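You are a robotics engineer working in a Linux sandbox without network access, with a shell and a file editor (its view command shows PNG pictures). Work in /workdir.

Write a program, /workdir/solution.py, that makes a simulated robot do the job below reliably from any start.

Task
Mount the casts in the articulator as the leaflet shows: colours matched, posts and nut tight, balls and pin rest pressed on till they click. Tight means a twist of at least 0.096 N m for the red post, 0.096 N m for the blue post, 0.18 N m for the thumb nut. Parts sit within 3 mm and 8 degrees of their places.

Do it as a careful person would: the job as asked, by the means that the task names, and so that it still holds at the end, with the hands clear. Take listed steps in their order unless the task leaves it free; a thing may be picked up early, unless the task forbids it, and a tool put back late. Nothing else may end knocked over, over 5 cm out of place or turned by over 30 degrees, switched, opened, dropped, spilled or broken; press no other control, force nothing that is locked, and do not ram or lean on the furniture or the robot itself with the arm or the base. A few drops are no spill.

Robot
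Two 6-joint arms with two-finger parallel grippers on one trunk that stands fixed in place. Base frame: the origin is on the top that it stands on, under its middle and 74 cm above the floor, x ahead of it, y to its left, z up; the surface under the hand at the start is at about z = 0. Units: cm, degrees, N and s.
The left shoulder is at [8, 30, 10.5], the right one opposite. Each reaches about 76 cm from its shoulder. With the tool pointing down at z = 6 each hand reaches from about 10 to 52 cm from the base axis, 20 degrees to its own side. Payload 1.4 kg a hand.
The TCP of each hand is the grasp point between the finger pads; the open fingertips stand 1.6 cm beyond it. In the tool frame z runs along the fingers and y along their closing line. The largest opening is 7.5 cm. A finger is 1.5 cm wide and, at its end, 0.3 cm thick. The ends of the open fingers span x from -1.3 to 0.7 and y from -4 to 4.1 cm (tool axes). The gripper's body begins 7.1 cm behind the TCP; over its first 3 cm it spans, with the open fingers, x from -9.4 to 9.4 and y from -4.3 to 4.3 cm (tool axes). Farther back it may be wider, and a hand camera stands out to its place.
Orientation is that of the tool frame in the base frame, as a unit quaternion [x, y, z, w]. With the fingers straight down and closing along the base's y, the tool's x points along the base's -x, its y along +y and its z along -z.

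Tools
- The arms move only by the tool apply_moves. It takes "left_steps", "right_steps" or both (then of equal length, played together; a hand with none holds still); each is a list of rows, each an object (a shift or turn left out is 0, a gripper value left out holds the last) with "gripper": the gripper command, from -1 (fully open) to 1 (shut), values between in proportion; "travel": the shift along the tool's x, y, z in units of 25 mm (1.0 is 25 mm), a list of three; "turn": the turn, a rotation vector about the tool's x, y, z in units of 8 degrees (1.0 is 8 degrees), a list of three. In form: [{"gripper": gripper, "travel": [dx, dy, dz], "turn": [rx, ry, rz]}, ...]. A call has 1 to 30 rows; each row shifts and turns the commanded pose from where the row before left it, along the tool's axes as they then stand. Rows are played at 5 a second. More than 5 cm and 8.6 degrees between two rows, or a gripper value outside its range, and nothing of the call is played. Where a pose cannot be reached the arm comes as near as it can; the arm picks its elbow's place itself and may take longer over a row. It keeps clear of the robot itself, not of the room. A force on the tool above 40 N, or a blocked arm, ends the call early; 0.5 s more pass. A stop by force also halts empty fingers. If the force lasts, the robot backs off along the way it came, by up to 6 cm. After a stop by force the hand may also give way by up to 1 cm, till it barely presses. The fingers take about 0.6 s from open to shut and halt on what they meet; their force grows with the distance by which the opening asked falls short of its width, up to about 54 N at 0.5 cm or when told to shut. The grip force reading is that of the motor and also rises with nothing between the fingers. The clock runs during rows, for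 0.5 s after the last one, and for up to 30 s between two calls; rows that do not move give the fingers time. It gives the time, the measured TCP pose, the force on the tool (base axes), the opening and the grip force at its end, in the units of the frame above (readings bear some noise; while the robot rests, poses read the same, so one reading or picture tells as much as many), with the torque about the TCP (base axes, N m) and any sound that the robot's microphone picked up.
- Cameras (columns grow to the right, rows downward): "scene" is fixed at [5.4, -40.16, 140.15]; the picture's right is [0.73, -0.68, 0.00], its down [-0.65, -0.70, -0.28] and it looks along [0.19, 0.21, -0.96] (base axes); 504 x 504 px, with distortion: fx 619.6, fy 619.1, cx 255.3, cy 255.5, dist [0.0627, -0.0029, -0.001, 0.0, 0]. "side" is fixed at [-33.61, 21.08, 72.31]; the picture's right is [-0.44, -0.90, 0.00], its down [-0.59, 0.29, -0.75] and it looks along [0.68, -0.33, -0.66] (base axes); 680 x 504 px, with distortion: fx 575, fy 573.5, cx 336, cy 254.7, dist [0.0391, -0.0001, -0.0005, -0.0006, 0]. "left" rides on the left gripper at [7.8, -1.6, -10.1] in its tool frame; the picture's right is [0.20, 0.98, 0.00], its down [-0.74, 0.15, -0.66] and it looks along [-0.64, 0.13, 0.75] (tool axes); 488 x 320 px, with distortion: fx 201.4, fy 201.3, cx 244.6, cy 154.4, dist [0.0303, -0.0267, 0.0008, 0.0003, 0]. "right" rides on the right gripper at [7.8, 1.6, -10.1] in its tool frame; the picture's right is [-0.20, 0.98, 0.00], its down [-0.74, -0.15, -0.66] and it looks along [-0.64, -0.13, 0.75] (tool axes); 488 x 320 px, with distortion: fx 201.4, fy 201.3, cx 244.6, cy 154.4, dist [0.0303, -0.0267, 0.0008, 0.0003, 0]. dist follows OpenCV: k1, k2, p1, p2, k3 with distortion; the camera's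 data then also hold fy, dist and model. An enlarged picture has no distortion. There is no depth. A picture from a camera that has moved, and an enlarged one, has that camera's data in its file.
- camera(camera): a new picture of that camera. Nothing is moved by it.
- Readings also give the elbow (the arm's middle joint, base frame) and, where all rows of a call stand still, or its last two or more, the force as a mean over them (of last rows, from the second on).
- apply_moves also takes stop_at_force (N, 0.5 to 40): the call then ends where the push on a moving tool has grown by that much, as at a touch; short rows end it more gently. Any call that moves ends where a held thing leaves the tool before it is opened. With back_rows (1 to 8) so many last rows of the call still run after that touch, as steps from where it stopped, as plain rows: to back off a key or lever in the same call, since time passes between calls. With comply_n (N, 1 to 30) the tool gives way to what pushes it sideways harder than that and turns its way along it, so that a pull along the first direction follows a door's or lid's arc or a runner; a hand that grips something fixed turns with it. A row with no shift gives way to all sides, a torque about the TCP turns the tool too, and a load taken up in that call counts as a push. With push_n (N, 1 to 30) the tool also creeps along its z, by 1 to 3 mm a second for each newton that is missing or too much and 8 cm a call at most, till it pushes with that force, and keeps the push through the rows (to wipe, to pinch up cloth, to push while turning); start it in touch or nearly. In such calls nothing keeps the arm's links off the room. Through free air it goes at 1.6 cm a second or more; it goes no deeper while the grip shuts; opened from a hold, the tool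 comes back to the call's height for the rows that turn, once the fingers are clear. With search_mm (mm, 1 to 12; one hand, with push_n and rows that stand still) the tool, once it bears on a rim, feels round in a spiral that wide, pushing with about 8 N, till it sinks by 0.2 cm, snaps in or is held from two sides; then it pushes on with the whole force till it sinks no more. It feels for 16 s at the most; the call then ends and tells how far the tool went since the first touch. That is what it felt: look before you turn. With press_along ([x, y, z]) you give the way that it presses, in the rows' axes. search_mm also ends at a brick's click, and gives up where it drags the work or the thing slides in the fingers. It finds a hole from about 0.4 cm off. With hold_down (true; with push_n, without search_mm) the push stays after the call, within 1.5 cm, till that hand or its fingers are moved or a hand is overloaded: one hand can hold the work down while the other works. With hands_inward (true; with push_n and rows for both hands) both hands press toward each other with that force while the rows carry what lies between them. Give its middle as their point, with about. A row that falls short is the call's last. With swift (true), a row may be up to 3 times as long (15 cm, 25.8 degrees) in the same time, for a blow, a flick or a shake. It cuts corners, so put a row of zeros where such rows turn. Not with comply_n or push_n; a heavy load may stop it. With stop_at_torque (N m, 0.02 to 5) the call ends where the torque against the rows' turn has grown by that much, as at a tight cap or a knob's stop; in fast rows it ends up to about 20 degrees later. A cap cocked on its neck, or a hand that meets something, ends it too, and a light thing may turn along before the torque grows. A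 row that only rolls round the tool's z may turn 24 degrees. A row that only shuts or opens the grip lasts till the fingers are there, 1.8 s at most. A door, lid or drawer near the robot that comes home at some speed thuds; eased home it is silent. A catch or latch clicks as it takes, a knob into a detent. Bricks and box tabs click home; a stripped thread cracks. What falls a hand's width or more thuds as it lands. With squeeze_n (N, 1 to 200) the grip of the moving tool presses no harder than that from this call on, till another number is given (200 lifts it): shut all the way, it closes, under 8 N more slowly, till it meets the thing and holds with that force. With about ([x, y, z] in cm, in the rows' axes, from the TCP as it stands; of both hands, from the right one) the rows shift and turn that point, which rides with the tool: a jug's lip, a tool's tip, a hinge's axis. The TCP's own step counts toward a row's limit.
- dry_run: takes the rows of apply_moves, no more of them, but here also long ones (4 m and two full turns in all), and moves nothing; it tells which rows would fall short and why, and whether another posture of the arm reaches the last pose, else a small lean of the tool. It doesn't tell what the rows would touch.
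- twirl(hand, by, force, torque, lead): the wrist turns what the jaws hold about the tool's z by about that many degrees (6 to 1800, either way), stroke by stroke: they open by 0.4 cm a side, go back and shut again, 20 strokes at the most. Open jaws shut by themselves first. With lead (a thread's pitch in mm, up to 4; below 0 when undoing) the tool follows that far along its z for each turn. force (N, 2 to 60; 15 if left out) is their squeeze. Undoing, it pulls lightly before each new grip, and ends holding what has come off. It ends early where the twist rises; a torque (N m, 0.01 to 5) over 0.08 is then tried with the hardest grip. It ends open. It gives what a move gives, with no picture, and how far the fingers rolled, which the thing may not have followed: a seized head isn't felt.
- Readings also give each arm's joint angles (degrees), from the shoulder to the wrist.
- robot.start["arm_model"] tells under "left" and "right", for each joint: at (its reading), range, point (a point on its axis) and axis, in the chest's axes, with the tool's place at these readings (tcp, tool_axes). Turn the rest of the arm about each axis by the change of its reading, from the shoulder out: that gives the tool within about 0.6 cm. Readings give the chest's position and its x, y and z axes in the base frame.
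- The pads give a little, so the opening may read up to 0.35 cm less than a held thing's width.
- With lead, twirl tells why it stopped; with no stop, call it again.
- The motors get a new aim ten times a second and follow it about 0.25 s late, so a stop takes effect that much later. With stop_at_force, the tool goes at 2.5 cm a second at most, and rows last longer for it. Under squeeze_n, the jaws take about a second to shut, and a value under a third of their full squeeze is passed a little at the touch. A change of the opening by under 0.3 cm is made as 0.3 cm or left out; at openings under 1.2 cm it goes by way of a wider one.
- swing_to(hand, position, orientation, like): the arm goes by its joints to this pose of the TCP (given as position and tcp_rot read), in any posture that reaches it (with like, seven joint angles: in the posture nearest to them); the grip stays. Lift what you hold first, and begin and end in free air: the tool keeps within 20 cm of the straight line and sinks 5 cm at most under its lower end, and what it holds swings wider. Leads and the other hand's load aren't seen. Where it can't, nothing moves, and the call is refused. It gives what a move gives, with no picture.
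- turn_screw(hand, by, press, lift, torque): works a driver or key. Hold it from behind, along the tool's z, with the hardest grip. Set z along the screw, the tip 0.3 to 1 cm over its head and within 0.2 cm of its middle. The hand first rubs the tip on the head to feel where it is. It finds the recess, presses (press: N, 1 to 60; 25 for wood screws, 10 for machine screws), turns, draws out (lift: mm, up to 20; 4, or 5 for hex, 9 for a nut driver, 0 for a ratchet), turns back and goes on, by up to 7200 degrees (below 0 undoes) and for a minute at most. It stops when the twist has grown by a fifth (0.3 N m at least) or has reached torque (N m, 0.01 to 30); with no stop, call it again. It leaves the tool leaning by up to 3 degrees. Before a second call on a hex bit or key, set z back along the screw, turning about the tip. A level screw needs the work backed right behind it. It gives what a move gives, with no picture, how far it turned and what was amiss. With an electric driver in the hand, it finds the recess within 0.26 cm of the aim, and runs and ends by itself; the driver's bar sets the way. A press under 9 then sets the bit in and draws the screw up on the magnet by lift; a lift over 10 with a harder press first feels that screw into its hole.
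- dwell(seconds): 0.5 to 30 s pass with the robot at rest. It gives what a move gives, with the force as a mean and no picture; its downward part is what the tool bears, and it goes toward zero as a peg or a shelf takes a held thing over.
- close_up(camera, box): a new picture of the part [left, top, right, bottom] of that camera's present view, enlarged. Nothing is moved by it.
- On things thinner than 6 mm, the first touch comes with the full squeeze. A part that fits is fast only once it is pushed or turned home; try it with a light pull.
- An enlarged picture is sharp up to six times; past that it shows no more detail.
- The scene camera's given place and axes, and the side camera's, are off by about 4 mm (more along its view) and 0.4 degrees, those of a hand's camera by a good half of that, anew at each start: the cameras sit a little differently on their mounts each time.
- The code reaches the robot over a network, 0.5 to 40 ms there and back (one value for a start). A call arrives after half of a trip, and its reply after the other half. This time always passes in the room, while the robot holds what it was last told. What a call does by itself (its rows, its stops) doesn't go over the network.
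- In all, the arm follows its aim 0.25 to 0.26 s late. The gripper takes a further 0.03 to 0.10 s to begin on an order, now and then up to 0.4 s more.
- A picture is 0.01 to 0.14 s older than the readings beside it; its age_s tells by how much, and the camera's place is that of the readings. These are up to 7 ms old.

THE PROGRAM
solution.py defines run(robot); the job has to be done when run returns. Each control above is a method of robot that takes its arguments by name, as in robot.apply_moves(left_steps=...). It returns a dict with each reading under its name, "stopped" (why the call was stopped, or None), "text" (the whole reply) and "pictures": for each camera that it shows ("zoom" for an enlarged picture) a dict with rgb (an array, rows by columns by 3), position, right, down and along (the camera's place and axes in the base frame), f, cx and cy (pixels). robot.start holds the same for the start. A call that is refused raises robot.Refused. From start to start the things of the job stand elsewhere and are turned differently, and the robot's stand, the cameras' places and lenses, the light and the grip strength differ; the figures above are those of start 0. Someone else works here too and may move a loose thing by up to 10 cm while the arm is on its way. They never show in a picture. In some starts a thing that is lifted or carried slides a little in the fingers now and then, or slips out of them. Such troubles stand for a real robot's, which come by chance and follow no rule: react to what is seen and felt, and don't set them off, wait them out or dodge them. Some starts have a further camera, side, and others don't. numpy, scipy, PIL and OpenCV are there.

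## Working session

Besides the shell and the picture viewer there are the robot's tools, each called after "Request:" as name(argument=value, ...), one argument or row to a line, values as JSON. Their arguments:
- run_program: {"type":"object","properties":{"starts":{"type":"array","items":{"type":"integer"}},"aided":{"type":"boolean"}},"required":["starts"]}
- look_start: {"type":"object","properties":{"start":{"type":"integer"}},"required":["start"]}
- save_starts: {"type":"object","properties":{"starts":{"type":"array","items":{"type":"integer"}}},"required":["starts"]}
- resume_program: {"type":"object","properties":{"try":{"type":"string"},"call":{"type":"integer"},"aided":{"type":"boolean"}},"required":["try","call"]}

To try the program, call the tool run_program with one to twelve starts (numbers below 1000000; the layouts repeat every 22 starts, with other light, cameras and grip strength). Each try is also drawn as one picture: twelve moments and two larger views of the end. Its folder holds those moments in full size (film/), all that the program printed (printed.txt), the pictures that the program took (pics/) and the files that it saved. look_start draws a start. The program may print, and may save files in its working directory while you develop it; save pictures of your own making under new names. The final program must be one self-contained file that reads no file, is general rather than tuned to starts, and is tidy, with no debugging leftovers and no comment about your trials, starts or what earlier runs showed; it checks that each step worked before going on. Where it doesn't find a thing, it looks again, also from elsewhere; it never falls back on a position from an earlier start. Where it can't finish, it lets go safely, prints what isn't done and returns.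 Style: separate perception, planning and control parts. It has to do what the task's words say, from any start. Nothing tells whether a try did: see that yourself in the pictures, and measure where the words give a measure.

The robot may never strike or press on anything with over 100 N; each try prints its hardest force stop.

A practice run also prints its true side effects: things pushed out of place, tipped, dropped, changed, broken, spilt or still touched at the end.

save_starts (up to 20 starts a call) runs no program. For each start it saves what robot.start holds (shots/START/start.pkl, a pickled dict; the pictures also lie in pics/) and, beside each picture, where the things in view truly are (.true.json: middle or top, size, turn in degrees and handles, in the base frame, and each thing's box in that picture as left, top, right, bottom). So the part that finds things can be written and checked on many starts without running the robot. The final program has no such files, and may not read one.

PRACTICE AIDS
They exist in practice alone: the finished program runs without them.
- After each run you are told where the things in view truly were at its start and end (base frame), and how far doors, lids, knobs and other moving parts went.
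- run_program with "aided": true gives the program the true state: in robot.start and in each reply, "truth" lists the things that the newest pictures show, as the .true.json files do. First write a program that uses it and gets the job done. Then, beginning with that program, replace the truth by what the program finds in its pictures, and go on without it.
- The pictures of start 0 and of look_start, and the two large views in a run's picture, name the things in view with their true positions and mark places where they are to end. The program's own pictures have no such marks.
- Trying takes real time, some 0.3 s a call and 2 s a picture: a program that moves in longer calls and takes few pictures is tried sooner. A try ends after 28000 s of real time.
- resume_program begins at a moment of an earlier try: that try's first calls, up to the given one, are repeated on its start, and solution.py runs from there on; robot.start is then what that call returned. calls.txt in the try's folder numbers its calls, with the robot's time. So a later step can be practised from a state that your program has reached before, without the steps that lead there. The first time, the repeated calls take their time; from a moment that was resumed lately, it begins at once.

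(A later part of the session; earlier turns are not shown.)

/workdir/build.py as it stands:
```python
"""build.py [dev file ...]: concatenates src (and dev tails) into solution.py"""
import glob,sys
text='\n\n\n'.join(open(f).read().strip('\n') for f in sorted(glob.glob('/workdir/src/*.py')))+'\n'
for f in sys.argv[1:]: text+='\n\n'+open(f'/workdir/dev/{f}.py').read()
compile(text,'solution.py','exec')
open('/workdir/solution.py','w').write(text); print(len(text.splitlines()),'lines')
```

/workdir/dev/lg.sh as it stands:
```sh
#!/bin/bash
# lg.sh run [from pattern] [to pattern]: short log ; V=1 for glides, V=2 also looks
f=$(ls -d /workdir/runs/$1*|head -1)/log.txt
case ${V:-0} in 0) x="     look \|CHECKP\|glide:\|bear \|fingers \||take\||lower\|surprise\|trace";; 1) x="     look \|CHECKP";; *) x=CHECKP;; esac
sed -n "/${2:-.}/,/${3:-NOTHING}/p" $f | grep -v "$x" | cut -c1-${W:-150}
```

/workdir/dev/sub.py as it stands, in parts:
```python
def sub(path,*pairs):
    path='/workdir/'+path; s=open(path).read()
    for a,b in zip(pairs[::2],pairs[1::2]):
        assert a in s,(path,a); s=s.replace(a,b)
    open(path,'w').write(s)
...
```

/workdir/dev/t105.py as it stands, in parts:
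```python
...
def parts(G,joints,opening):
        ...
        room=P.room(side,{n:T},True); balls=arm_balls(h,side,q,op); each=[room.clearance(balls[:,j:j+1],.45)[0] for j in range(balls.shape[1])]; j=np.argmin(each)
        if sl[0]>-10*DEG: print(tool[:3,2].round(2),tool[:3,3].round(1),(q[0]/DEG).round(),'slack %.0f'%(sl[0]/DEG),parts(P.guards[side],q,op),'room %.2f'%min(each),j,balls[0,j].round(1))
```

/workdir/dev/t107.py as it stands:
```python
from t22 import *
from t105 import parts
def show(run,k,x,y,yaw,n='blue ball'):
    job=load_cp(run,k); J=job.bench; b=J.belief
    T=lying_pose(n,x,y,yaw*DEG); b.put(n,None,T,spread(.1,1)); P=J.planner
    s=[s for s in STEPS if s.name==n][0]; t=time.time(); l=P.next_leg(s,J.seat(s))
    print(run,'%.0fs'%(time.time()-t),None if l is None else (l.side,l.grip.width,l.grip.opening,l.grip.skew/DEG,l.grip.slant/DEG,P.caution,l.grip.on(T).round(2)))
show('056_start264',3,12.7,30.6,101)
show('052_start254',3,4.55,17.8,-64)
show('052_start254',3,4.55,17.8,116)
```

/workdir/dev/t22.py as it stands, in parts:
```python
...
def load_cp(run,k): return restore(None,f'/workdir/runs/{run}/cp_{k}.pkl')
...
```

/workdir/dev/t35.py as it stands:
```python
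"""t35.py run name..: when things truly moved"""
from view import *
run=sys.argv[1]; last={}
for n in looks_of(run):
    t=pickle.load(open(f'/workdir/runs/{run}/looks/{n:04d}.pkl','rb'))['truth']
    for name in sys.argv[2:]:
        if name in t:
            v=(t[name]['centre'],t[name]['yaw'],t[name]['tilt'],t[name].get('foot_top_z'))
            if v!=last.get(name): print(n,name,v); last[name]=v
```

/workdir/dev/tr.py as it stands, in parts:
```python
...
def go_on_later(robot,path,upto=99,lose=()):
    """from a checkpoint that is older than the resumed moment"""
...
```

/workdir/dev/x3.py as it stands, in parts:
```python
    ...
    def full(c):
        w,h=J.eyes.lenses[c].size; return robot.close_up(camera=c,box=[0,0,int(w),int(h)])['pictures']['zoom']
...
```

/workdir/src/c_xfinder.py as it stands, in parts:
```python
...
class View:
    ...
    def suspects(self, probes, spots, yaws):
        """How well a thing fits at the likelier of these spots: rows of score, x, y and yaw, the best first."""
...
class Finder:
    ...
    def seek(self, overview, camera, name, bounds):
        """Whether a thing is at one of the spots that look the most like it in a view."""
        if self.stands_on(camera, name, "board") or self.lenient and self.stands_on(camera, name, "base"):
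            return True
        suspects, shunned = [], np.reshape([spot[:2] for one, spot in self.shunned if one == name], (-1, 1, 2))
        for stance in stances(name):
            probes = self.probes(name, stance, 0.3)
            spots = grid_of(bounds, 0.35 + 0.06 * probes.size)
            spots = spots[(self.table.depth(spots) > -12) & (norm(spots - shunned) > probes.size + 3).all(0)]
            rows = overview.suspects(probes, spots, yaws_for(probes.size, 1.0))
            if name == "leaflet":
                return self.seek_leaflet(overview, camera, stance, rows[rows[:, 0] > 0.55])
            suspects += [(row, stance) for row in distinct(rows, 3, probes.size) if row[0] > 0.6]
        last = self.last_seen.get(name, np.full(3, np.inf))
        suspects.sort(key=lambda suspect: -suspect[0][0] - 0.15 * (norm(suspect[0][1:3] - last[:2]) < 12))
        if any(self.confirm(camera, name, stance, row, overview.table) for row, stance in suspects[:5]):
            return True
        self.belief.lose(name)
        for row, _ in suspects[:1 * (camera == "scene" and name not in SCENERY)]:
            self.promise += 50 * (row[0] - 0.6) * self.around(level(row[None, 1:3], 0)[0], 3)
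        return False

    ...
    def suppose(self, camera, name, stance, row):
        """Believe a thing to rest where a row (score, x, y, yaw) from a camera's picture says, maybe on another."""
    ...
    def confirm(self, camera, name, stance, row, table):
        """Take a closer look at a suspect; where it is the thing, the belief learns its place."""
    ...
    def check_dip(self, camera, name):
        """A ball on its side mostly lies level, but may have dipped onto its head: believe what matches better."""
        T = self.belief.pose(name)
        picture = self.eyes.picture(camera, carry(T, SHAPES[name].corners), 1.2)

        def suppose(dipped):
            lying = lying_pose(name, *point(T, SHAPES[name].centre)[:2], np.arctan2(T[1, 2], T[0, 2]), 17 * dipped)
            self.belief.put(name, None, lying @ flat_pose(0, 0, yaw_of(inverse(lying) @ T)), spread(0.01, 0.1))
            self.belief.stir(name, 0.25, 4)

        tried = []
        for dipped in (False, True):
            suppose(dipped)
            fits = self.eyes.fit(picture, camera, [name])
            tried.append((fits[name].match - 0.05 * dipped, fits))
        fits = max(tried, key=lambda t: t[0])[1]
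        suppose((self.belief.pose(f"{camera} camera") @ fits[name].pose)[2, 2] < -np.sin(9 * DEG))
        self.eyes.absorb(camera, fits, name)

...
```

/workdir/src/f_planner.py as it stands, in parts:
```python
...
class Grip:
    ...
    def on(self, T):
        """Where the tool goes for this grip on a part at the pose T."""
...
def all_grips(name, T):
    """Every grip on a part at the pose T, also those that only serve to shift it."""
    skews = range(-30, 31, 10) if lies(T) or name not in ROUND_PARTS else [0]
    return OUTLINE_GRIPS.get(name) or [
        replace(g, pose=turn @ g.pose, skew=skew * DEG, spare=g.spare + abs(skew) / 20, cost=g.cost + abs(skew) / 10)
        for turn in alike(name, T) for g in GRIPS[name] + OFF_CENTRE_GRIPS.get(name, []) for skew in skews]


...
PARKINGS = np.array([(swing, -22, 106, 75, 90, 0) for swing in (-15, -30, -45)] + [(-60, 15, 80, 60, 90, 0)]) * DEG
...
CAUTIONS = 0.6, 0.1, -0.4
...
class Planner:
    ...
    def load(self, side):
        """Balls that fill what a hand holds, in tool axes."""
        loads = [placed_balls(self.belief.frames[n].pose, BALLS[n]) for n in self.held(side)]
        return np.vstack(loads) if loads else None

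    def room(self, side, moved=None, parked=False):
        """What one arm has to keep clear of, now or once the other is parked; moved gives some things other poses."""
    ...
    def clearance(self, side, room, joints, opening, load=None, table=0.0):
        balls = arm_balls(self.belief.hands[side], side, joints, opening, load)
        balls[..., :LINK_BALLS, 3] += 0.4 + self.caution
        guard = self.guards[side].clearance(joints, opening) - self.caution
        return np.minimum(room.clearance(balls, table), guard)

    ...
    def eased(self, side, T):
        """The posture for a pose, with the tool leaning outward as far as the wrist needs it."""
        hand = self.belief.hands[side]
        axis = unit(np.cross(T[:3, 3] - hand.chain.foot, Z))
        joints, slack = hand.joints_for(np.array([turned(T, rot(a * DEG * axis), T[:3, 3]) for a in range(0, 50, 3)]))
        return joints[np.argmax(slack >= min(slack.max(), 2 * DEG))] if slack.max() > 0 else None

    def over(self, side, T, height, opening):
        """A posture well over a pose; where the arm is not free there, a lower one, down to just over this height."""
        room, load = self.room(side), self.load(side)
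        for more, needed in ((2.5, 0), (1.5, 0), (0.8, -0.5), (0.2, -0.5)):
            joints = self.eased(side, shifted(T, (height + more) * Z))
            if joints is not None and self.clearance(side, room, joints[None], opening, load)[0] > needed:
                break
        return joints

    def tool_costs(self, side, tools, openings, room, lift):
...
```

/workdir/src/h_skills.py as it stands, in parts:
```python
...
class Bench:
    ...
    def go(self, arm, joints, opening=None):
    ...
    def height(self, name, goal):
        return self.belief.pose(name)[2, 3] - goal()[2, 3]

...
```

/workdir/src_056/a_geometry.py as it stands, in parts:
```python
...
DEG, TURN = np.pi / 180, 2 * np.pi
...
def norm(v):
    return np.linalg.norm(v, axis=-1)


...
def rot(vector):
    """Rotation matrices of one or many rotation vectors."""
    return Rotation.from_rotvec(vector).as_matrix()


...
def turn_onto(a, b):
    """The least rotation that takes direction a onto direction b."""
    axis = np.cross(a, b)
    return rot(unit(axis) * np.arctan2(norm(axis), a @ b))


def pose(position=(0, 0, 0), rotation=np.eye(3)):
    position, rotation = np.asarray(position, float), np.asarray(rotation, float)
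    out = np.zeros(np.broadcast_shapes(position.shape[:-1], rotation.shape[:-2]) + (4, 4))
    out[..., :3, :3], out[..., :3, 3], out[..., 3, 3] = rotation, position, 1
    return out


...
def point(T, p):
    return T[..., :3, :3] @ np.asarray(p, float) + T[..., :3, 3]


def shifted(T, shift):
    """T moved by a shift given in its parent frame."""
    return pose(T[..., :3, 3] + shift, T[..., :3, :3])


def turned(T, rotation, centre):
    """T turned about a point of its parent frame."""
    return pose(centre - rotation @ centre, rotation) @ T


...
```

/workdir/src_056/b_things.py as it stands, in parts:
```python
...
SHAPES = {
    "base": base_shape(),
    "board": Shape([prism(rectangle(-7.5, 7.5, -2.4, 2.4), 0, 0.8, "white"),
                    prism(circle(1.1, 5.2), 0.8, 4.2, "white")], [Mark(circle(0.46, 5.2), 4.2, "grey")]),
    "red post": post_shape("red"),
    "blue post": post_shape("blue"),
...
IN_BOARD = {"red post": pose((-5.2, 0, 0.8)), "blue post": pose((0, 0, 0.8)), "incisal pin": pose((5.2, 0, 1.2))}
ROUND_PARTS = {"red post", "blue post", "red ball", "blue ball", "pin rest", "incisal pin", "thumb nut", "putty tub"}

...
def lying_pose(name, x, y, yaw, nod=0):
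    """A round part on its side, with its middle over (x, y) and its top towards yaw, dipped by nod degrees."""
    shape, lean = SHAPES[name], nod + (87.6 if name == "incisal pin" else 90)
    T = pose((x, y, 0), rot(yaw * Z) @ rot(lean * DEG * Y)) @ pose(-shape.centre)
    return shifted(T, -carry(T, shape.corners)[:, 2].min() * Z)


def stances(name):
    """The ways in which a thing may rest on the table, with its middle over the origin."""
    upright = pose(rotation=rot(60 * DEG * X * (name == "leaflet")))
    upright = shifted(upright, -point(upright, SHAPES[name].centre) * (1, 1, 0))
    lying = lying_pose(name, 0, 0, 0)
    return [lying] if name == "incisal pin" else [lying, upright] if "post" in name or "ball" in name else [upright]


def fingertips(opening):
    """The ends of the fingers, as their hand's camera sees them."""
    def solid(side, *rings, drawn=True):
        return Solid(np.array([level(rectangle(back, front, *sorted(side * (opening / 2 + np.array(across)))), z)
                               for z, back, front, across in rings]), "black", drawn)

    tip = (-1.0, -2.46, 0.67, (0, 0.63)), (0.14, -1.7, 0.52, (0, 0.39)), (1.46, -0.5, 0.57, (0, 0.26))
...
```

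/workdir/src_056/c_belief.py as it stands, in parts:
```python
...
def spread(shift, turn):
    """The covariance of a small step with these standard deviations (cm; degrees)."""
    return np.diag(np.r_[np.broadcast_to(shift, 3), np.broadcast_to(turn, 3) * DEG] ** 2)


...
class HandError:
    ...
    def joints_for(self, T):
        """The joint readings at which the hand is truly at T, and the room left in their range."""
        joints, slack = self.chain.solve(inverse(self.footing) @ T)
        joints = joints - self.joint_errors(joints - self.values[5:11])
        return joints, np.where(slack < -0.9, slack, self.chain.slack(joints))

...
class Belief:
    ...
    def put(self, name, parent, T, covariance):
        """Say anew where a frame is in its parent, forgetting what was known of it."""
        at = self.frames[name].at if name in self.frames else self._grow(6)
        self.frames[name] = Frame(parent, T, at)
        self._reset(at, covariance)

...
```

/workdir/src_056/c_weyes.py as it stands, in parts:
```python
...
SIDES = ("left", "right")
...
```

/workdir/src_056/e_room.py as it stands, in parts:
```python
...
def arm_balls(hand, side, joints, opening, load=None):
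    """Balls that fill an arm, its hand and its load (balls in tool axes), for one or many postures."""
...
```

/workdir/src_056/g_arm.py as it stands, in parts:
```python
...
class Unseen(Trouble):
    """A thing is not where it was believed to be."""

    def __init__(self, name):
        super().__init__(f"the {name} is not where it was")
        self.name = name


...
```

View /workdir/pics/m1.png

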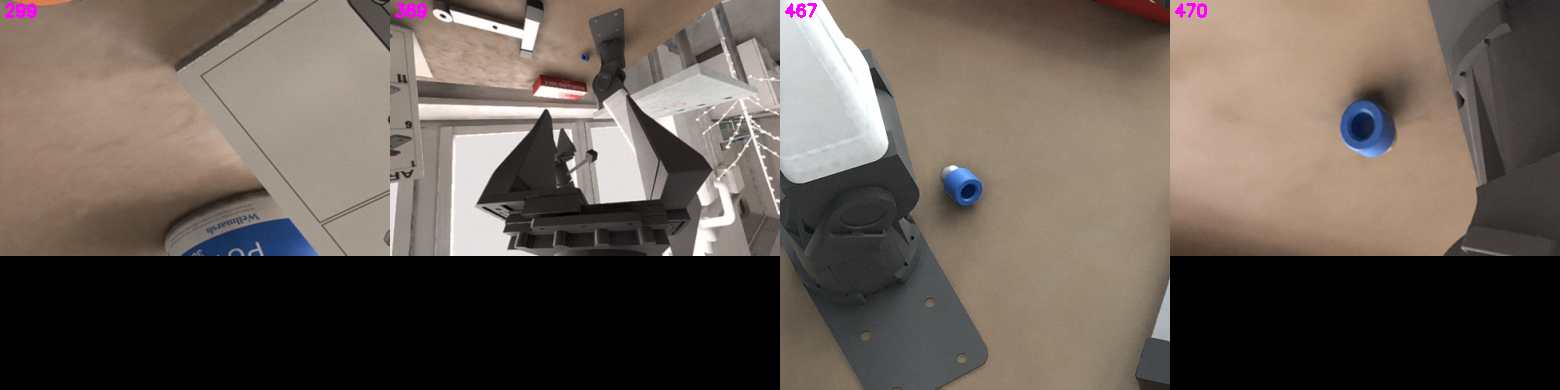

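```bash
cd /workdir/dev && python3 t35.py 056_start264 'blue ball' 'red ball'; for r in 052_start254 056_start267; do python3 t35.py $r 'blue ball' | head -4; done; python3 - <<'EOF'
import json,glob
for n in range(100,122):
    t=json.load(open(glob.glob(f'/workdir/shots/{n}/pics/*scene.true.json')[0])) if glob.glob(f'/workdir/shots/{n}/pics/*scene.true.json') else None
    if t is None: continue
    t=t if isinstance(t,list) else t.get('things',t)
    print(n%22,[(x['name'][:4],x.get('tilt')) for x in t if 'ball' in x['name']])
EOF
```

```text
28 blue ball ([12.9, 23.7, 0.9], 106.0, 90, [0.0, 1.8])
28 red ball ([36.5, -2.9, 0.9], -45.0, 90, [0.0, 1.8])
277 blue ball ([12.7, 30.6, 0.9], 101.0, 108, [-0.4, 2.1])
35 blue ball ([9.0, 10.9, 0.9], 26.0, 90, [0.0, 1.8])
295 blue ball ([4.5, 17.7, 0.9], -64.0, 90, [-0.3, 2.1])
27 blue ball ([67.1, 37.0, 0.9], -137.0, 90, [0.0, 1.8])
299 blue ball ([64.5, 30.3, 0.9], -43.0, 90, [0.0, 1.8])
300 blue ball ([64.5, 30.3, 0.9], -47.0, 90, [0.0, 1.8])
302 blue ball ([64.5, 30.3, 0.9], -60.0, 90, [0.0, 1.8])
12 [('red ', 90), ('blue', 90)]
13 [('red ', 90), ('blue', 90)]
14 [('red ', 90), ('blue', 90)]
15 [('red ', 90), ('blue', 90)]
16 [('red ', 90), ('blue', 90)]
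17 [('red ', 90), ('blue', 90)]
18 [('red ', 90), ('blue', 90)]
19 [('red ', 90), ('blue', 90)]
20 [('red ', 90), ('blue', 90)]
21 [('red ', 90), ('blue', 90)]
0 [('red ', 90), ('blue', 90)]
1 [('red ', 90), ('blue', 90)]
2 [('red ', 90), ('blue', 90)]
3 [('red ', 90), ('blue', 90)]
4 [('red ', 90), ('blue', 90)]
5 [('red ', 90), ('blue', 90)]
6 [('red ', 90), ('blue', 90)]
7 [('red ', 90), ('blue', 90)]
8 [('red ', 90), ('blue', 90)]
9 [('red ', 90), ('blue', 90)]
10 [('red ', 90), ('blue', 90)]
11 [('red ', 90), ('blue', 90)]
```

```bash
cd /workdir && cmp solution.py solution_051.py && echo "solution.py is the proven build"; diff -r src src_056 | grep -v pycache | head -80; grep -n "stances" src/*.py
```

```text
solution.py is the proven build
diff -r src/c_xfinder.py src_056/c_xfinder.py
429,430c429
<             coloured = own > (0.55 if "ball" in name else 0.62) and ("plate" not in name or each.min() > 0.45)
<             if row[0] > max(rows[0, 0] - 0.1, 0.66) and coloured:
---
>             if row[0] > max(rows[0, 0] - 0.1, 0.66) and own > 0.62 and ("plate" not in name or each.min() > 0.45):
diff -r src/f_planner.py src_056/f_planner.py
15,16c15,16
<     The fingers close along a level line, or one that is off level by the slant. With a skew the hand
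<     comes turned about the upright. Either way, the closing fingers turn the part to suit them.
---
>     With a skew the hand comes turned about the upright, and the closing fingers turn the part.
>     They also level it, as they always close along a level line.
23d22
<     slant: float = 0.0
32,36c31,32
<         line = unit(tool[:3, 1] * (1, 1, 0))
<         tool = turned(tool, rot(self.skew * Z) @ turn_onto(tool[:3, 1], line), tool[:3, 3])
<         if self.slant:
<             tool = turned(tool, rot(self.slant * np.cross(tool[:3, 1], Z)), point(tool, Z))
<         return shifted(tool, 0.35 * self.opening * abs(self.slant) * Z)
---
>         levelling = turn_onto(tool[:3, 1], unit(tool[:3, 1] * (1, 1, 0)))
>         return turned(tool, rot(self.skew * Z) @ levelling, tool[:3, 3])
158,162d153
< def cramped_grips(name, T):
<     """Grips for a part that lies close to the robot: less wide open, and slanting away from it."""
<     return [replace(g, slant=slant * DEG, spare=g.spare - 0.5) for g in all_grips(name, T) for slant in (0, -15, 15)]
< 
< 
453c444
<     def bring_nearer(self, grips_on, name, T, goal, lift, drop):
---
>     def bring_nearer(self, name, T, goal, lift, drop):
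455c446
<         grips, own = grips_on(name, T), {name: None if name in OUTLINE_GRIPS else T}
---
>         grips, own = all_grips(name, T), {name: None if name in OUTLINE_GRIPS else T}
484,485c475
<         return (self.somehow(lambda: self.transfer(*task), lambda: self.bring_nearer(all_grips, *task))
<                 or self.somehow(lambda: self.bring_nearer(cramped_grips, *task)))
---
>         return self.somehow(lambda: self.transfer(*task), lambda: self.bring_nearer(*task))
diff -r src/h_skills.py src_056/h_skills.py
54,55d53
<         if opening and opening < arm.opening - 0.5:
<             arm.fingers(opening)
src/b_things.py:83:def stances(name):
src/c_xfinder.py:339:        for stance in stances(name):
src/e_room.py:145:        distances = norm((np.array(nodes) - aim) * JOINT_WEIGHTS)
src/e_room.py:146:        k = int(distances.argmin())
src/e_room.py:147:        new = nodes[k] + (aim - nodes[k]) * min(1, longest / (distances[k] + 1e-9))
```

```bash
cd /workdir && cp src_056/c_xfinder.py src/c_xfinder.py && cd dev && cat > t109.py <<'EOF'
from t22 import *
from t105 import parts
def show(run,x,y,yaw,nod,n='blue ball'):
  job=load_cp(run,3); J=job.bench; b=J.belief
  T=lying_pose(n,x,y,yaw*DEG,nod); b.put(n,None,T,spread(.1,1)); P=J.planner; P.caution=0
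  for slant in (0,15,-15,28,-28,40,-40):
    grips=[replace(g,slant=slant*DEG,spare=g.spare-.5) for g in all_grips(n,T)]; tools=np.array([g.on(T) for g in grips]); ops=np.array([g.opening for g in grips])
    for side in SIDES:
      P.parking=PARKINGS[3*(side=='right')]
      h=b.hands[side]; room=P.room(side,{n:T},True); sc=np.full(len(grips),9.)
      for up in (0,1.8):
        q,sl=h.joints_for(shifted(tools,up*Z)); gd=np.zeros(len(q)); cl=gd.copy()
        for op in np.unique(ops):
          m=ops==op; gd[m]=P.guards[side].clearance(q[m],op); cl[m]=room.clearance(arm_balls(h,side,q[m],op),.45)
        sc=np.min([sc,gd,cl+.3,sl/DEG/5],0)
      sc[tools[:,2,2]>-.2]=-99
      for k in np.argsort(-sc)[:1]:
        q=h.joints_for(tools[k:k+1])[0]
        balls=arm_balls(h,side,q,ops[k]); each=[room.clearance(balls[:,j:j+1],.45)[0] for j in range(balls.shape[1])]; j=np.argmin(each); g=grips[k]
        if sc[k]>-1: print(slant,side,'SC %.2f'%sc[k],parts(P.guards[side],q,ops[k]),'room %.2f'%min(each),(q[0]/DEG).round(),tools[k][:3,2].round(2),'ball',j,balls[0,j].round(1),'skew',round(g.skew/DEG),g.width,round(ops[k],1))
show('056_start264',12.7,30.6,101,17); print()
show('052_start254',4.5,17.7,116,0)
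EOF
python3 t109.py | sed 's/np.int64//g'
```

```text
0 left SC -0.60 apart -0.43 ((0), (2)) fixed -0.41 ball 7 room -0.90 [-31.  12. 140.  66.  83.   7.] [-0.49 -0.42 -0.77] ball 20 [ 9.9 31.9  1.1  0.2] skew 30 2.58 4.9
15 left SC 0.24 apart 0.49 ((1), (2)) fixed 0.59 ball 7 room -0.06 [ -6.   4. 141.  67.  95.  20.] [-0.55  0.03 -0.84] ball 66 [13.4 29.1  0.4  0.2] skew 10 2.58 3.9
-15 left SC -0.70 apart -0.70 ((1), (2)) fixed 0.06 ball 13 room -0.41 [ 19.  -5. 144.  67.  89. -34.] [-0.44  0.14 -0.89] ball 65 [10.3 29.5  1.8  0.2] skew 30 1.8 4.1
28 left SC 0.12 apart 1.07 ((1), (2)) fixed 1.01 ball 7 room -0.18 [ 16.   7. 141.  69. 103.  29.] [-0.51  0.4  -0.76] ball 67 [12.5 29.2  0.5  0.2] skew -10 2.58 3.9
-28 left SC 0.09 apart 0.29 ((1), (2)) fixed 0.53 ball 13 room -0.06 [ -8.   9. 138.  71.  82. -38.] [-0.61 -0.22 -0.76] ball 65 [10.7 28.9  3.   0.2] skew -30 2.58 4.9
40 left SC 0.18 apart 0.69 ((10), (0)) fixed 0.79 ball 7 room -0.05 [-30.   7. 140.  74.  92.  68.] [-0.61 -0.3  -0.73] ball 61 [13.5 30.1  0.4  0.2] skew -10 1.8 3.1
-40 left SC 0.21 apart 1.13 ((16), (0)) fixed 0.54 ball 13 room -0.09 [ 19.  12. 138.  74.  85. -61.] [-0.69  0.15 -0.71] ball 19 [13.3 31.3  0.5  0.2] skew 10 1.8 3.1

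0 left SC -0.20 apart 0.06 ((0), (2)) fixed -0.19 ball 7 room 0.59 [ 91.  -8. 139.  59.  87.   9.] [-0.02  0.17 -0.98] ball 61 [ 2.7 17.   0.3  0.2] skew -20 1.8 3.6
0 right SC -0.64 apart 26.29 ((6), (5)) fixed -0.64 ball 13 room -0.68 [ 104.   37.   85.   45.  106. -112.] [ 0.28  0.2  -0.94] ball 8 [-0.6  1.9 29.1  4.3] skew 10 2.58 3.9
15 left SC -0.01 apart 0.99 ((0), (2)) fixed 0.01 ball 7 room -0.25 [107.  -5. 137.  61. 100.  18.] [ 0.27  0.16 -0.95] ball 13 [-1.3  6.9 16.2  4.6] skew -30 1.8 4.1
15 right SC -0.29 apart 25.99 ((6), (5)) fixed -0.04 ball 7 room -0.59 [ 99.  25. 104.  14. 117.  61.] [ 0.4   0.54 -0.74] ball 41 [ 4.2 19.5  6.1  0.6] skew 10 2.58 3.9
-15 left SC 0.02 apart 0.02 ((0), (2)) fixed 0.12 ball 7 room 0.46 [ 84.   5. 132.  66.  78. -13.] [-0.22  0.36 -0.91] ball 16 [ 6.6 17.3  0.2  0.2] skew -30 1.8 4.1
-15 right SC -0.69 apart 24.22 ((6), (4)) fixed -0.69 ball 13 room -0.53 [ 95.  19. 118.  -9.  91. -18.] [-0.02  0.73 -0.68] ball 130 [6.6 2.7 3.3 2.4] skew -10 1.8 3.1
28 left SC 0.02 apart 1.28 ((1), (0)) fixed 0.02 ball 7 room 0.32 [121.  -8. 140.  61. 113.  32.] [ 0.47 -0.03 -0.88] ball 61 [ 3.  17.1  0.   0.2] skew -30 1.8 4.1
28 right SC -0.21 apart 24.83 ((6), (4)) fixed -0.21 ball 7 room -0.41 [ 93.  20. 112.   3.  99.  61.] [ 0.17  0.62 -0.76] ball 16 [ 3.9 19.8  2.8  0.2] skew 10 2.58 3.9
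-28 left SC 0.20 apart 2.32 ((0), (3)) fixed 0.21 ball 7 room 0.10 [ 80.  19. 125.  74.  72. -25.] [-0.37  0.53 -0.76] ball 56 [7.3 7.7 0.8 1.2] skew -30 1.8 4.1
-28 right SC -0.75 apart 24.63 ((6), (4)) fixed -0.75 ball 13 room -0.26 [  92.   23.  106.   22.   72. -120.] [-0.28  0.38 -0.88] ball 65 [ 3.6 19.7  2.3  0.2] skew 10 2.58 3.9
40 left SC -0.03 apart 2.75 ((1), (0)) fixed -0.03 ball 7 room 0.33 [129.   2. 137.  67. 120.  44.] [ 0.64 -0.04 -0.77] ball 65 [ 3.4 18.1  0.   0.2] skew -30 1.8 4.1
40 right SC -0.01 apart 23.59 ((6), (4)) fixed 0.41 ball 7 room -0.31 [ 87.  18. 122. -13.  82.  55.] [-0.05  0.75 -0.66] ball 16 [ 3.5 19.7  3.8  0.2] skew 20 2.58 4.4
-40 left SC 0.21 apart 1.80 ((0), (2)) fixed 0.22 ball 7 room 0.16 [ 71.  17. 128.  74.  63. -38.] [-0.58  0.38 -0.72] ball 21 [ 6.1 16.9  0.3  0.2] skew -30 1.8 4.1
-40 right SC -0.38 apart 21.39 ((6), (4)) fixed -0.38 ball 13 room 0.52 [ 90.  15. 132. -28.  69. -62.] [-0.33  0.77 -0.54] ball 20 [ 3.7 16.   0.3  0.2] skew 30 1.8 4.1
```

```bash
cd /workdir/runs && for d in 0[345][0-9]_start*; do [ -f $d/log.txt ] || continue; r=${d%%_*}; [ $((10#$r)) -ge 40 ] || continue; [ $((10#$r)) -le 56 ] || continue; s=${d##*start}; g=$(grep -o "gone [a-z]* \[.*\]\|TROUBLE in [a-z_]* : the [a-z ]* is not where" $d/log.txt | sed 's/TROUBLE in [a-z_]* : the //; s/ is not where/?/' | uniq | head -3 | tr '\n' ';'); echo "L$((s%22)) $d $g"; done | sort -V | awk 'NF>2' | cut -c1-150; ls -d 04[0-9]_* 05[0-6]_* | wc -l
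```

```text
L0 056_start264 gone left ['blue ball'];blue ball?;
L3 056_start267 blue ball?;
L4 045_start180 base?;
L4 049_start224 gone scene ['thumb nut'];
L4 056_start268 base?;gone left ['pin rest'];pin rest?;
L5 049_start225 gone scene ['upper cast'];upper cast?;
L7 049_start205 gone scene ['upper cast'];incisal pin?;
L7 050_start205 red ball?;
L7 056_start271 gone left ['upper arm'];upper arm?;
L8 048_start184 gone scene ['upper arm'];upper arm?;
L8 050_start228 gone scene ['upper cast'];upper cast?;
L10 047_start186 upper arm?;
L10 052_start252 gone left ['pin rest'];pin rest?;
L11 047_start187 incisal pin?;
L12 047_start188 base?;
L12 049_start232 gone right ['wax bite'];wax bite?;
L12 052_start254 gone left ['blue ball'];blue ball?;
L13 040_start13 wax bite?;
L13 050_start233 gone left ['pin rest'];pin rest?;
L14 048_start212 gone left ['green plate'];green plate?;
L14 052_start256 gone right ['wax bite'];wax bite?;
L15 048_start213 blue ball?;
L15 050_start235 gone left ['blue ball'];blue ball?;
L16 050_start236 gone scene ['upper arm'];upper arm?;gone scene ['base'];
L17 040_start17 upper cast?;
L17 050_start237 gone left ['beam'];beam?;
L17 052_start259 base?;gone left ['beam'];beam?;
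L18 040_start18 base?;blue ball?;
L18 045_start194 blue ball?;red ball?;
L18 050_start238 gone scene ['beam'];
L19 049_start217 gone scene ['blue ball'];blue ball?;
L19 050_start217 gone scene ['upper arm'];
115
```

```bash
cd /workdir && python3 - <<'EOF'
import sys; sys.path.insert(0,'dev')
from sub import sub
sub('src/f_planner.py',
'''    """Grips for a part that lies close to the robot: less wide open, and slanting away from it."""
    return [replace(g, slant=slant * DEG, spare=g.spare - 0.5) for g in all_grips(name, T) for slant in (0, -15, 15)]
''','''    """Grips for a part that lies close to the robot: they slant away from it, or are less wide open."""
    return [replace(g, slant=slant * DEG, spare=g.spare - less, cost=g.cost + abs(slant) / 10 + less)
            for g in all_grips(name, T) for slant in (0, -14, 14, -28, 28) for less in (0, 0.5)
            if g.width * abs(slant) < 100]
''',
'''        """A posture well over a pose; where the arm is not free there, a lower one, down to just over this height."""
        room, load = self.room(side), self.load(side)
        for more, needed in ((2.5, 0), (1.5, 0), (0.8, -0.5), (0.2, -0.5)):
            joints = self.eased(side, shifted(T, (height + more) * Z))
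            if joints is not None and self.clearance(side, room, joints[None], opening, load)[0] > needed:
                break
        return joints
''','''        """A posture well over a pose; where the arm is less free there, a lower one, down to just over this height."""
        postures = [self.eased(side, shifted(T, (height + more) * Z)) for more in (2.5, 1.5, 0.8, 0.2)]
        postures = np.array([joints for joints in postures if joints is not None])
        if not len(postures):
            return None
        free = self.clearance(side, self.room(side), postures, opening, self.load(side))
        return postures[np.minimum(free, CAUTIONS[0] - self.caution).argmax()]
''')
sub('src/b_things.py',
'''    lying = lying_pose(name, 0, 0, 0)
    return [lying] if name == "incisal pin" else [lying, upright] if "post" in name or "ball" in name else [upright]
''','''    lying = lying_pose(name, 0, 0, 0)
    if "ball" in name:
        return [lying, upright, lying_pose(name, 0, 0, 0, BALL_DIP)]
    return [lying] if name == "incisal pin" else [lying, upright] if "post" in name else [upright]


def dips(T):
    """Whether a ball on its side has tipped onto its head."""
    return T[2, 2] < -np.sin(BALL_DIP / 2 * DEG)
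''',
'''ROUND_PARTS = {''','''BALL_DIP = 17
ROUND_PARTS = {''')
sub('src/c_xfinder.py',
'''        suspects.sort(key=lambda suspect: -suspect[0][0] - 0.15 * (norm(suspect[0][1:3] - last[:2]) < 12))
        if any(self.confirm(camera, name, stance, row, overview.table) for row, stance in suspects[:5]):
''','''        suspects.sort(key=lambda one: 0.1 * dips(one[1]) - one[0][0] - 0.15 * (norm(one[0][1:3] - last[:2]) < 12))
        if any(self.confirm(camera, name, stance, row, overview.table) for row, stance in suspects[:7]):
''',
'''            lying = lying_pose(name, *point(T, SHAPES[name].centre)[:2], np.arctan2(T[1, 2], T[0, 2]), 17 * dipped)
''','''            middle, yaw = point(T, SHAPES[name].centre), np.arctan2(T[1, 2], T[0, 2])
            lying = lying_pose(name, *middle[:2], yaw, BALL_DIP * dipped)
''',
'''        suppose((self.belief.pose(f"{camera} camera") @ fits[name].pose)[2, 2] < -np.sin(9 * DEG))
''','''        suppose(dips(self.belief.pose(f"{camera} camera") @ fits[name].pose))
''')
EOF
cd dev && sed -i 's/def show(run,k,x,y,yaw,n=/def show(run,k,x,y,yaw,nod=0,n=/; s/lying_pose(n,x,y,yaw\*DEG)/lying_pose(n,x,y,yaw*DEG,nod)/' t107.py && cat >> t107.py <<'EOF'
show('056_start264',3,12.7,30.6,101,17)
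show('056_start264',3,12.87,30.85,101,17)
EOF
python3 t107.py; grep -n "check_dip\|stances\|def seek" tr*.py spy.py | head
```

```text
056_start264 4s ('left', 2.58, 4.38, -10.0, 28.0, 0.6, array([[-0.86, -0.02, -0.51, 12.7 ],
       [-0.25,  0.88,  0.4 , 30.19],
       [ 0.44,  0.47, -0.76,  2.51],
       [ 0.  ,  0.  ,  0.  ,  1.  ]]))
052_start254 15s None
052_start254 12s ('left', 1.8, 4.6, -29.999999999999996, -14.0, -0.4, array([[ 0.15,  0.97, -0.2 ,  4.96],
       [ 0.93, -0.07,  0.36, 17.41],
       [ 0.33, -0.24, -0.91,  2.2 ],
       [ 0.  ,  0.  ,  0.  ,  1.  ]]))
056_start264 12s None
056_start264 10s ('left', 2.58, 4.38, 10.0, 14.0, -0.4, array([[-0.85, -0.35, -0.4 , 12.82],
       [-0.41,  0.91,  0.09, 30.91],
       [ 0.33,  0.24, -0.91,  2.16],
       [ 0.  ,  0.  ,  0.  ,  1.  ]]))
tr.py:43:traced(Finder,'check_dip',lambda s,r,cam,n:log('   dip %.0f'%(np.arccos(s.belief.pose(n)[2,2])/DEG),Spy.truth.get(n,{}).get('tilt')),True)
spy.py:69:        if n=='leaflet': job.belief.put(n,None,flat_pose(*t['centre'][:2],t['yaw']*DEG)@pose((0,-1.9,0))@stances(n)[0],spread(.1,.1))
```

```bash
cd /workdir && (cd dev && python3 feas.py > /tmp/feas_a.txt 2>&1) ; python3 - <<'EOF'
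import sys; sys.path.insert(0,'dev')
from sub import sub
sub('src/f_planner.py',
'''        tool = turned(tool, rot(self.skew * Z) @ turn_onto(tool[:3, 1], line), tool[:3, 3])
        if self.slant:
            tool = turned(tool, rot(self.slant * np.cross(tool[:3, 1], Z)), point(tool, Z))
        return shifted(tool, 0.35 * self.opening * abs(self.slant) * Z)
''','''        turn = rot(self.skew * Z) @ rot(self.slant * np.cross(line, Z)) @ turn_onto(tool[:3, 1], line)
        return shifted(turned(tool, turn, point(tool, Z)), 0.35 * self.opening * abs(self.slant) * Z)
''')
EOF
cd dev && (python3 feas.py > /tmp/feas_b.txt 2>&1 &  python3 t107.py; wait); grep -o "^[0-9]* \|[a-z]*:[^ ]*\(skew\|!\|(P\)[^ ]*" /tmp/feas_a.txt | tr '\n' ' '; echo; grep -o "^[0-9]* \|[a-z]*:[^ ]*\(skew\|!\|(P\|--\)[^ ]*" /tmp/feas_b.txt | tr '\n' ' '
```

```text
056_start264 4s ('left', 2.58, 4.38, -10.0, 28.0, 0.6, array([[-0.86, -0.02, -0.51, 12.71],
       [-0.25,  0.88,  0.4 , 30.1 ],
       [ 0.44,  0.47, -0.76,  2.51],
       [ 0.  ,  0.  ,  0.  ,  1.  ]]))
052_start254 15s None
052_start254 12s ('left', 1.8, 4.1, -20.0, -14.0, -0.4, array([[ 0.03,  0.96, -0.26,  4.84],
       [ 0.87,  0.1 ,  0.48, 17.25],
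       [ 0.49, -0.24, -0.84,  2.13],
       [ 0.  ,  0.  ,  0.  ,  1.  ]]))
056_start264 4s ('left', 2.58, 4.38, -10.0, 28.0, 0.6, array([[-0.86, -0.02, -0.51, 12.7 ],
       [-0.25,  0.88,  0.4 , 30.13],
       [ 0.44,  0.47, -0.76,  2.48],
       [ 0.  ,  0.  ,  0.  ,  1.  ]]))
056_start264 4s ('left', 2.58, 4.38, -10.0, 28.0, 0.6, array([[-0.86, -0.02, -0.51, 12.87],
       [-0.25,  0.88,  0.4 , 30.38],
       [ 0.44,  0.47, -0.76,  2.48],
       [ 0.  ,  0.  ,  0.  ,  1.  ]]))
0  bb:l1(skew-10)+r5 1  2  3  bb:l2(skew-10)+l6 4  bb:l1(skew10)+l5 5  50  51  8  9  10  11  tn:r9!/l198 12  13  14  15  ua:l3(skew-10)+l5 16  17  18  rb:r3(P-30)+l8(P-30) 19  20  21  rb:r1(skew-20)+r6 
0  bb:l1(skew-10)+r5 1  2  3  bb:l2(skew-10)+l6 4  bb:l1(skew10)+l5 5  50  51  8  9  10  11  tn:r9!/l198 12  13  14  15  ua:l3(skew-10)+l5 16  17  18  rb:r3(P-30)+l8(P-30) 19  20  21  rb:r1(skew-20)+r6 
```

```bash
cd /workdir && sed -i 's/if g.width \* abs(slant) < 100\]/if g.width * abs(slant) < 60]/' src/f_planner.py && cd dev && python3 t107.py; cd ..; python3 build.py spy tr trf x9
```

```text
056_start264 11s ('left', 2.58, 3.88, 0.0, 14.0, -0.4, array([[-0.83, -0.19, -0.53, 12.73],
       [-0.28,  0.95,  0.11, 30.39],
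       [ 0.49,  0.24, -0.84,  2.16],
       [ 0.  ,  0.  ,  0.  ,  1.  ]]))
052_start254 14s None
052_start254 12s ('left', 1.8, 4.1, -20.0, -14.0, -0.4, array([[ 0.03,  0.96, -0.26,  4.84],
       [ 0.87,  0.1 ,  0.48, 17.25],
       [ 0.49, -0.24, -0.84,  2.13],
       [ 0.  ,  0.  ,  0.  ,  1.  ]]))
056_start264 10s ('left', 2.58, 3.88, 0.0, 14.0, -0.4, array([[-0.83, -0.19, -0.53, 12.72],
       [-0.28,  0.95,  0.11, 30.42],
       [ 0.49,  0.24, -0.84,  2.13],
       [ 0.  ,  0.  ,  0.  ,  1.  ]]))
056_start264 10s ('left', 2.58, 4.38, 10.0, 14.0, -0.4, array([[-0.85, -0.35, -0.4 , 12.86],
       [-0.41,  0.91,  0.09, 30.69],
       [ 0.33,  0.24, -0.91,  2.2 ],
       [ 0.  ,  0.  ,  0.  ,  1.  ]]))
3577 lines
```

Request:
resume_program(
  try="056_start264",
  call=284,
  aided=true,
)

```text
start 264: the program ran to its end; ended at 555 s after 116 calls; force stops 0; side effects: none; picture: runs/060_start264/film.png
truly, at the start (base frame, cm): articulator base middle [28.4, -14.0, 1.4], turned 133.0 degrees; cross beam middle [20.0, 4.5, 0.5], turned -37.0 degrees; green mounting plate middle [32.3, -31.3, 0.8], turned 88.0 degrees; lower cast middle [43.5, -34.8, 1.9], turned -36.0 degrees; wax bite middle [54.3, -37.9, 0.5], turned 23.0 degrees; upper cast middle [40.5, -20.6, 2.2], turned -38.0 degrees; orange mounting plate middle [50.8, -27.2, 1.5], turned -53.0 degrees; upper arm middle [25.6, 13.9, 0.8], turned 46.0 degrees; incisal pin middle [14.9, -0.8, 7.0], turned -42.0 degrees; red post middle [7.3, 6.1, 5.2], turned -42.0 degrees; red hinge ball middle [36.5, -2.9, 0.9], turned -45.0 degrees; blue post middle [11.2, 2.6, 5.2], turned -42.0 degrees; blue hinge ball middle [12.9, 23.7, 0.9], turned 106.0 degrees; pin rest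 middle [-3.0, -16.5, 0.6], turned -21.0 degrees; thumb nut middle [65.7, -39.3, 0.8], turned 62.0 degrees; wax box middle [26.2, 43.1, 2.0], turned -50.0 degrees
truly, at the end (base frame, cm): articulator base middle [28.3, -14.0, 1.4], turned 133.0 degrees; cross beam middle [23.6, -18.4, 8.8], turned -47.0 degrees; green mounting plate middle [32.3, -31.3, 0.8], turned 88.0 degrees; lower cast middle [43.5, -34.8, 1.9], turned -36.0 degrees; wax bite middle [54.3, -37.9, 0.5], turned 23.0 degrees; upper cast middle [40.5, -20.6, 2.2], turned -38.0 degrees; orange mounting plate middle [50.8, -27.2, 1.5], turned -53.0 degrees; upper arm middle [25.6, 13.9, 0.8], turned 46.0 degrees; incisal pin middle [14.9, -0.8, 7.0], turned -42.0 degrees; red post middle [27.3, -22.5, 5.9], turned -28.0 degrees; red hinge ball middle [36.5, -2.9, 0.9], turned -45.0 degrees; blue post middle [19.9, -14.3, 5.9], turned -72.0 degrees; blue hinge ball middle [19.9, -14.3, 10.6], turned 150.0 degrees; pin rest middle [-3.0, -16.5, 0.6], turned -21.0 degrees; thumb nut middle [65.7, -39.3, 0.8], turned 62.0 degrees; wax box middle [26.2, 43.1, 2.0], turned -50.0 degrees
```

```bash
cd /workdir && cp solution_051.py solution.py; V=2 W=190 dev/lg.sh 060_start264 | grep -v "at truth\|astray\|swing" | head -70
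```

```text
[275 444s] do blue ball
[276 444s] ||find [blue ball]
[278 444s]       confirm scene blue ball MISSED off 1.4 score 0.76 ['best 0.66(array([0.4 , 0.65], dtype=float32), np.float64(0.5268331322731683))']
[279 444s]       confirm scene blue ball MISSED off 0.8 score 0.76 ['best 0.66(array([0.4 , 0.65], dtype=float32), np.float64(0.5240870183333755))']
[284 444s]    search scene 1 lost ['blue ball']
[292 444s]    search right 1 lost ['blue ball']
[296 456s]       confirm scene blue ball MISSED off 1.1 score 0.78 ['best 0.72(array([0.39, 0.76], dtype=float32), np.float64(0.5747360278230733))']
[297 456s]    search scene 1 lost []
[297 456s]    plan leg(left grip(tilt 90 skew 10) [42.29 27.    0.89] c1.0 relay) -14.999999999999998
[297 456s] ||take left blue ball grip(tilt 90 skew 10)
[298 470s]    fingers 4.39 0.2 {}
[302 472s]     look l blue ball m0.77 l11 d0.43
[304 474s]     look l blue ball m0.39 l13 d0.24
[305 474s]    dip 90 108
[307 476s]      surprise blue ball as left sees it 111
[307 476s]      surprise blue ball as left sees it 96
[307 476s]      surprise blue ball as left sees it 72
[307 476s]      surprise blue ball as left sees it 43
[307 476s]      surprise blue ball as left sees it 22
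[307 476s]     look l blue ball m0.62 l14 d0.07
[312 480s]   truth blue ball [12.7, 30.6, 0.9] yaw 101.0 tilt 108 [-0.4, 2.1] belief [12.88 30.92  0.72] yaw 99.6 tilt 104.5
[313 482s]    fingers 2.64 31.5 {'squeeze_n': 35}
[316 483s]     look l blue ball m0.36 l7 d0.19
[316 483s]    in hand [0. 0. 0. 0. 0. 0.]
[316 483s] |||set_down left blue ball .
[321 488s]     look l blue ball m0.55 l6 d0.56
[323 491s]    glide: miss [-0.03 -0.03  0.16] F [5.8 0.5 3.1] (-0.6, 113)
[324 492s]    glide: miss [-0.06  0.02  0.46] F [-2.4 -0.1  3.9] (-0.6, 113)
[324 492s]   truth blue ball [40.2, 26.8, 0.9] yaw -161.0 tilt 113 [-0.6, 2.4] belief [40.94 27.01  0.89] yaw 165.7 tilt 90.0
[325 493s]    fingers 4.42 0.1 {}
[327 494s]     look l blue ball m0.65 l14 d0.26
[327 494s]   truth blue ball [40.7, 26.7, 0.9] yaw -105.0 tilt 90 [-0.2, 2.0] belief [40.78 27.03  0.89] yaw 157.4 tilt 90.0
[327 494s]    plan leg(left grip(tilt 60) [ 20.32 -14.2    9.3 ] c5.3 last) -14.999999999999998
[327 494s] ||take left blue ball grip(tilt 60)
[328 495s]    fingers 3.24 0.0 {}
[330 498s]     look l blue ball m0.77 l10 d0.26
[334 501s]     look l blue ball m0.56 l12 d0.45
[339 501s]       confirm left blue ball MISSED off 1.0 score 0.71 ['best 0.68(array([0.5, 0.6], dtype=float32), np.float64(0.5483282067558548))']
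[340 501s]      surprise blue ball as left sees it 69
[340 501s]      surprise blue ball as left sees it 60
[340 501s]      surprise blue ball as left sees it 48
[340 501s]      surprise blue ball as left sees it 33
[340 501s]    search left 1 lost []
[342 504s]     look l blue ball m0.85 l12 d0.98
[343 504s]    dip 90 90
[345 506s]     look l blue ball m0.79 l12 d0.51
[346 506s]   truth blue ball [40.7, 26.7, 0.9] yaw -105.0 tilt 90 [-0.2, 2.0] belief [41.26 26.94  0.89] yaw 165.0 tilt 90.0
[347 508s]    fingers 1.7 31.0 {'squeeze_n': 35}
[350 510s]     look l blue ball m0.72 l7 d0.44
[350 510s]    in hand [-0.05  0.05 -0.07  0.33  0.59 -0.14]
[350 510s] |||lower left blue ball .
[354 519s]     look l beam m0.85 l22 d0.12 | blue post m0.31 l4 d0.10 | blue ball m0.61 l12 d0.09 | base m0.72 l73 d0.15
[356 520s]     look l beam m0.79 l22 d0.02 | blue post m0.25 l1 d0.02 | blue ball m0.60 l11 d0.15 | base m0.71 l77 d0.02
[360 522s]     look l beam m0.73 l10 d0.09 | blue post m0.92 l1 d0.04 | blue ball m0.64 l11 d0.35 | base m0.84 l48 d0.06
[361 522s]     look s beam m0.88 l27 d0.22 | blue post m0.78 l1 d0.22 | blue ball m0.62 l9 d1.85 | base m0.72 l97 d0.04
[365 525s]     look l beam m0.71 l10 d0.07 | blue post m0.82 l1 d0.05 | blue ball m0.66 l11 d0.34 | base m0.82 l46 d0.04
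[365 525s]    = blue ball: true xy [ 0.08 -0.03] z [10.4, 13.0] yaw 16 tilt 0 | belief [0.09 0.01 1.11] yaw -162.9 tilt 0.1
[366 527s]    glide: miss [-0.    0.05  0.2 ] F [0.1 0.1 1.8] (10.1, 1)
[367 527s]     look l beam m0.75 l10 d0.03 | blue post m0.77 l1 d0.03 | blue ball m0.64 l10 d0.39 | base m0.83 l43 d0.08
[368 528s]    glide: miss [0.01 0.02 0.28] F [ 2.5  5.  -1. ] (9.9, 1)
[369 528s]     look l beam m0.63 l10 d0.01 | blue post m0.91 l1 d0.03 | blue ball m0.63 l10 d0.38 | base m0.83 l43 d0.08
[370 529s]    glide: miss [0.05 0.02 0.22] F [-1.6 -1.9  0.2] (9.4, 0)
[371 529s]     look l beam m0.77 l10 d0.04 | blue post m0.93 l1 d0.01 | blue ball m0.67 l10 d0.38 | base m0.84 l39 d0.06
[371 529s]    sank to 0.10 True [-0.03  0.    0.  ] 9.4 0
[371 529s]    = blue ball: true xy [ 0.01 -0.1 ] z [9.4, 12.0] yaw 17 tilt 0 | belief [-0.   -0.03  0.1 ] yaw -162.6 tilt 0.4
[372 530s]    fingers 3.1 0.1 {}
[374 532s]     look l beam m0.91 l14 d0.09 | blue post m0.86 l1 d0.05 | blue ball m0.77 l15 d0.56 | base m0.92 l12 d0.09
[374 532s] ||press blue ball
[376 541s]    fingers 0.6 0.0 {}
[379 545s]     look r beam m0.84 l16 d0.05 | blue post m0.99 l1 d0.01 | blue ball m0.64 l13 d0.40
```

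```bash
cd /workdir
cat > dev/x9.py <<'EOF'
def run(robot):
    go_on_later(robot,'/workdir/runs/052_start254/cp_3.pkl',4,['blue ball'])
EOF
python3 build.py spy tr trf x9
```

```text
3577 lines
```

Request:
resume_program(
  try="052_start254",
  call=302,
  aided=true,
)

```text
start 254: the program ran to its end; ended at 688 s after 122 calls; force stops 0; side effects: none; picture: runs/061_start254/film.png
truly, at the start (base frame, cm): articulator base middle [30.5, 7.8, 1.4], turned -96.0 degrees; cross beam middle [34.9, 27.8, 0.5], turned -86.0 degrees; green mounting plate middle [24.7, -8.4, 0.8], turned 9.0 degrees; lower cast middle [40.5, -35.8, 1.9], turned -60.0 degrees; wax bite middle [37.6, -16.2, 0.5], turned -155.0 degrees; upper cast middle [43.7, -6.2, 2.2], turned 97.0 degrees; orange mounting plate middle [10.9, -4.0, 1.5], turned -86.0 degrees; upper arm middle [46.4, 30.5, 0.8], turned 179.0 degrees; incisal pin middle [22.3, 27.2, 7.0], turned -95.0 degrees; red post middle [23.2, 37.4, 5.2], turned -95.0 degrees; red hinge ball middle [35.3, -7.3, 0.9], turned -155.0 degrees; blue post middle [22.8, 32.2, 5.2], turned -95.0 degrees; blue hinge ball middle [9.0, 10.9, 0.9], turned 26.0 degrees; pin rest middle [41.1, 47.6, 0.6], turned 31.0 degrees; thumb nut middle [29.1, -21.2, 0.8], turned -109.0 degrees; parts board middle [22.8, 32.2, 2.1], turned -95.0 degrees
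truly, at the end (base frame, cm): articulator base middle [30.5, 7.8, 1.4], turned -96.0 degrees; cross beam middle [36.9, 7.0, 8.8], turned -96.0 degrees; green mounting plate middle [24.7, -8.4, 0.8], turned 9.0 degrees; lower cast middle [40.5, -35.8, 1.9], turned -60.0 degrees; wax bite middle [37.6, -16.2, 0.5], turned -155.0 degrees; upper cast middle [43.7, -6.2, 2.2], turned 97.0 degrees; orange mounting plate middle [10.9, -4.0, 1.5], turned -86.0 degrees; upper arm middle [46.4, 30.5, 0.8], turned 179.0 degrees; incisal pin middle [22.3, 27.2, 7.0], turned -95.0 degrees; red post middle [37.5, 12.5, 5.9], turned 119.0 degrees; red hinge ball middle [35.3, -7.3, 0.9], turned -155.0 degrees; blue post middle [36.3, 1.6, 5.9], turned 100.0 degrees; blue hinge ball middle [4.1, 19.1, 0.9], turned -74.0 degrees; pin rest middle [41.1, 47.6, 0.6], turned 31.0 degrees; thumb nut middle [29.1, -21.2, 0.8], turned -109.0 degrees; parts board middle [22.8, 32.2, 2.1], turned -95.0 degrees
```

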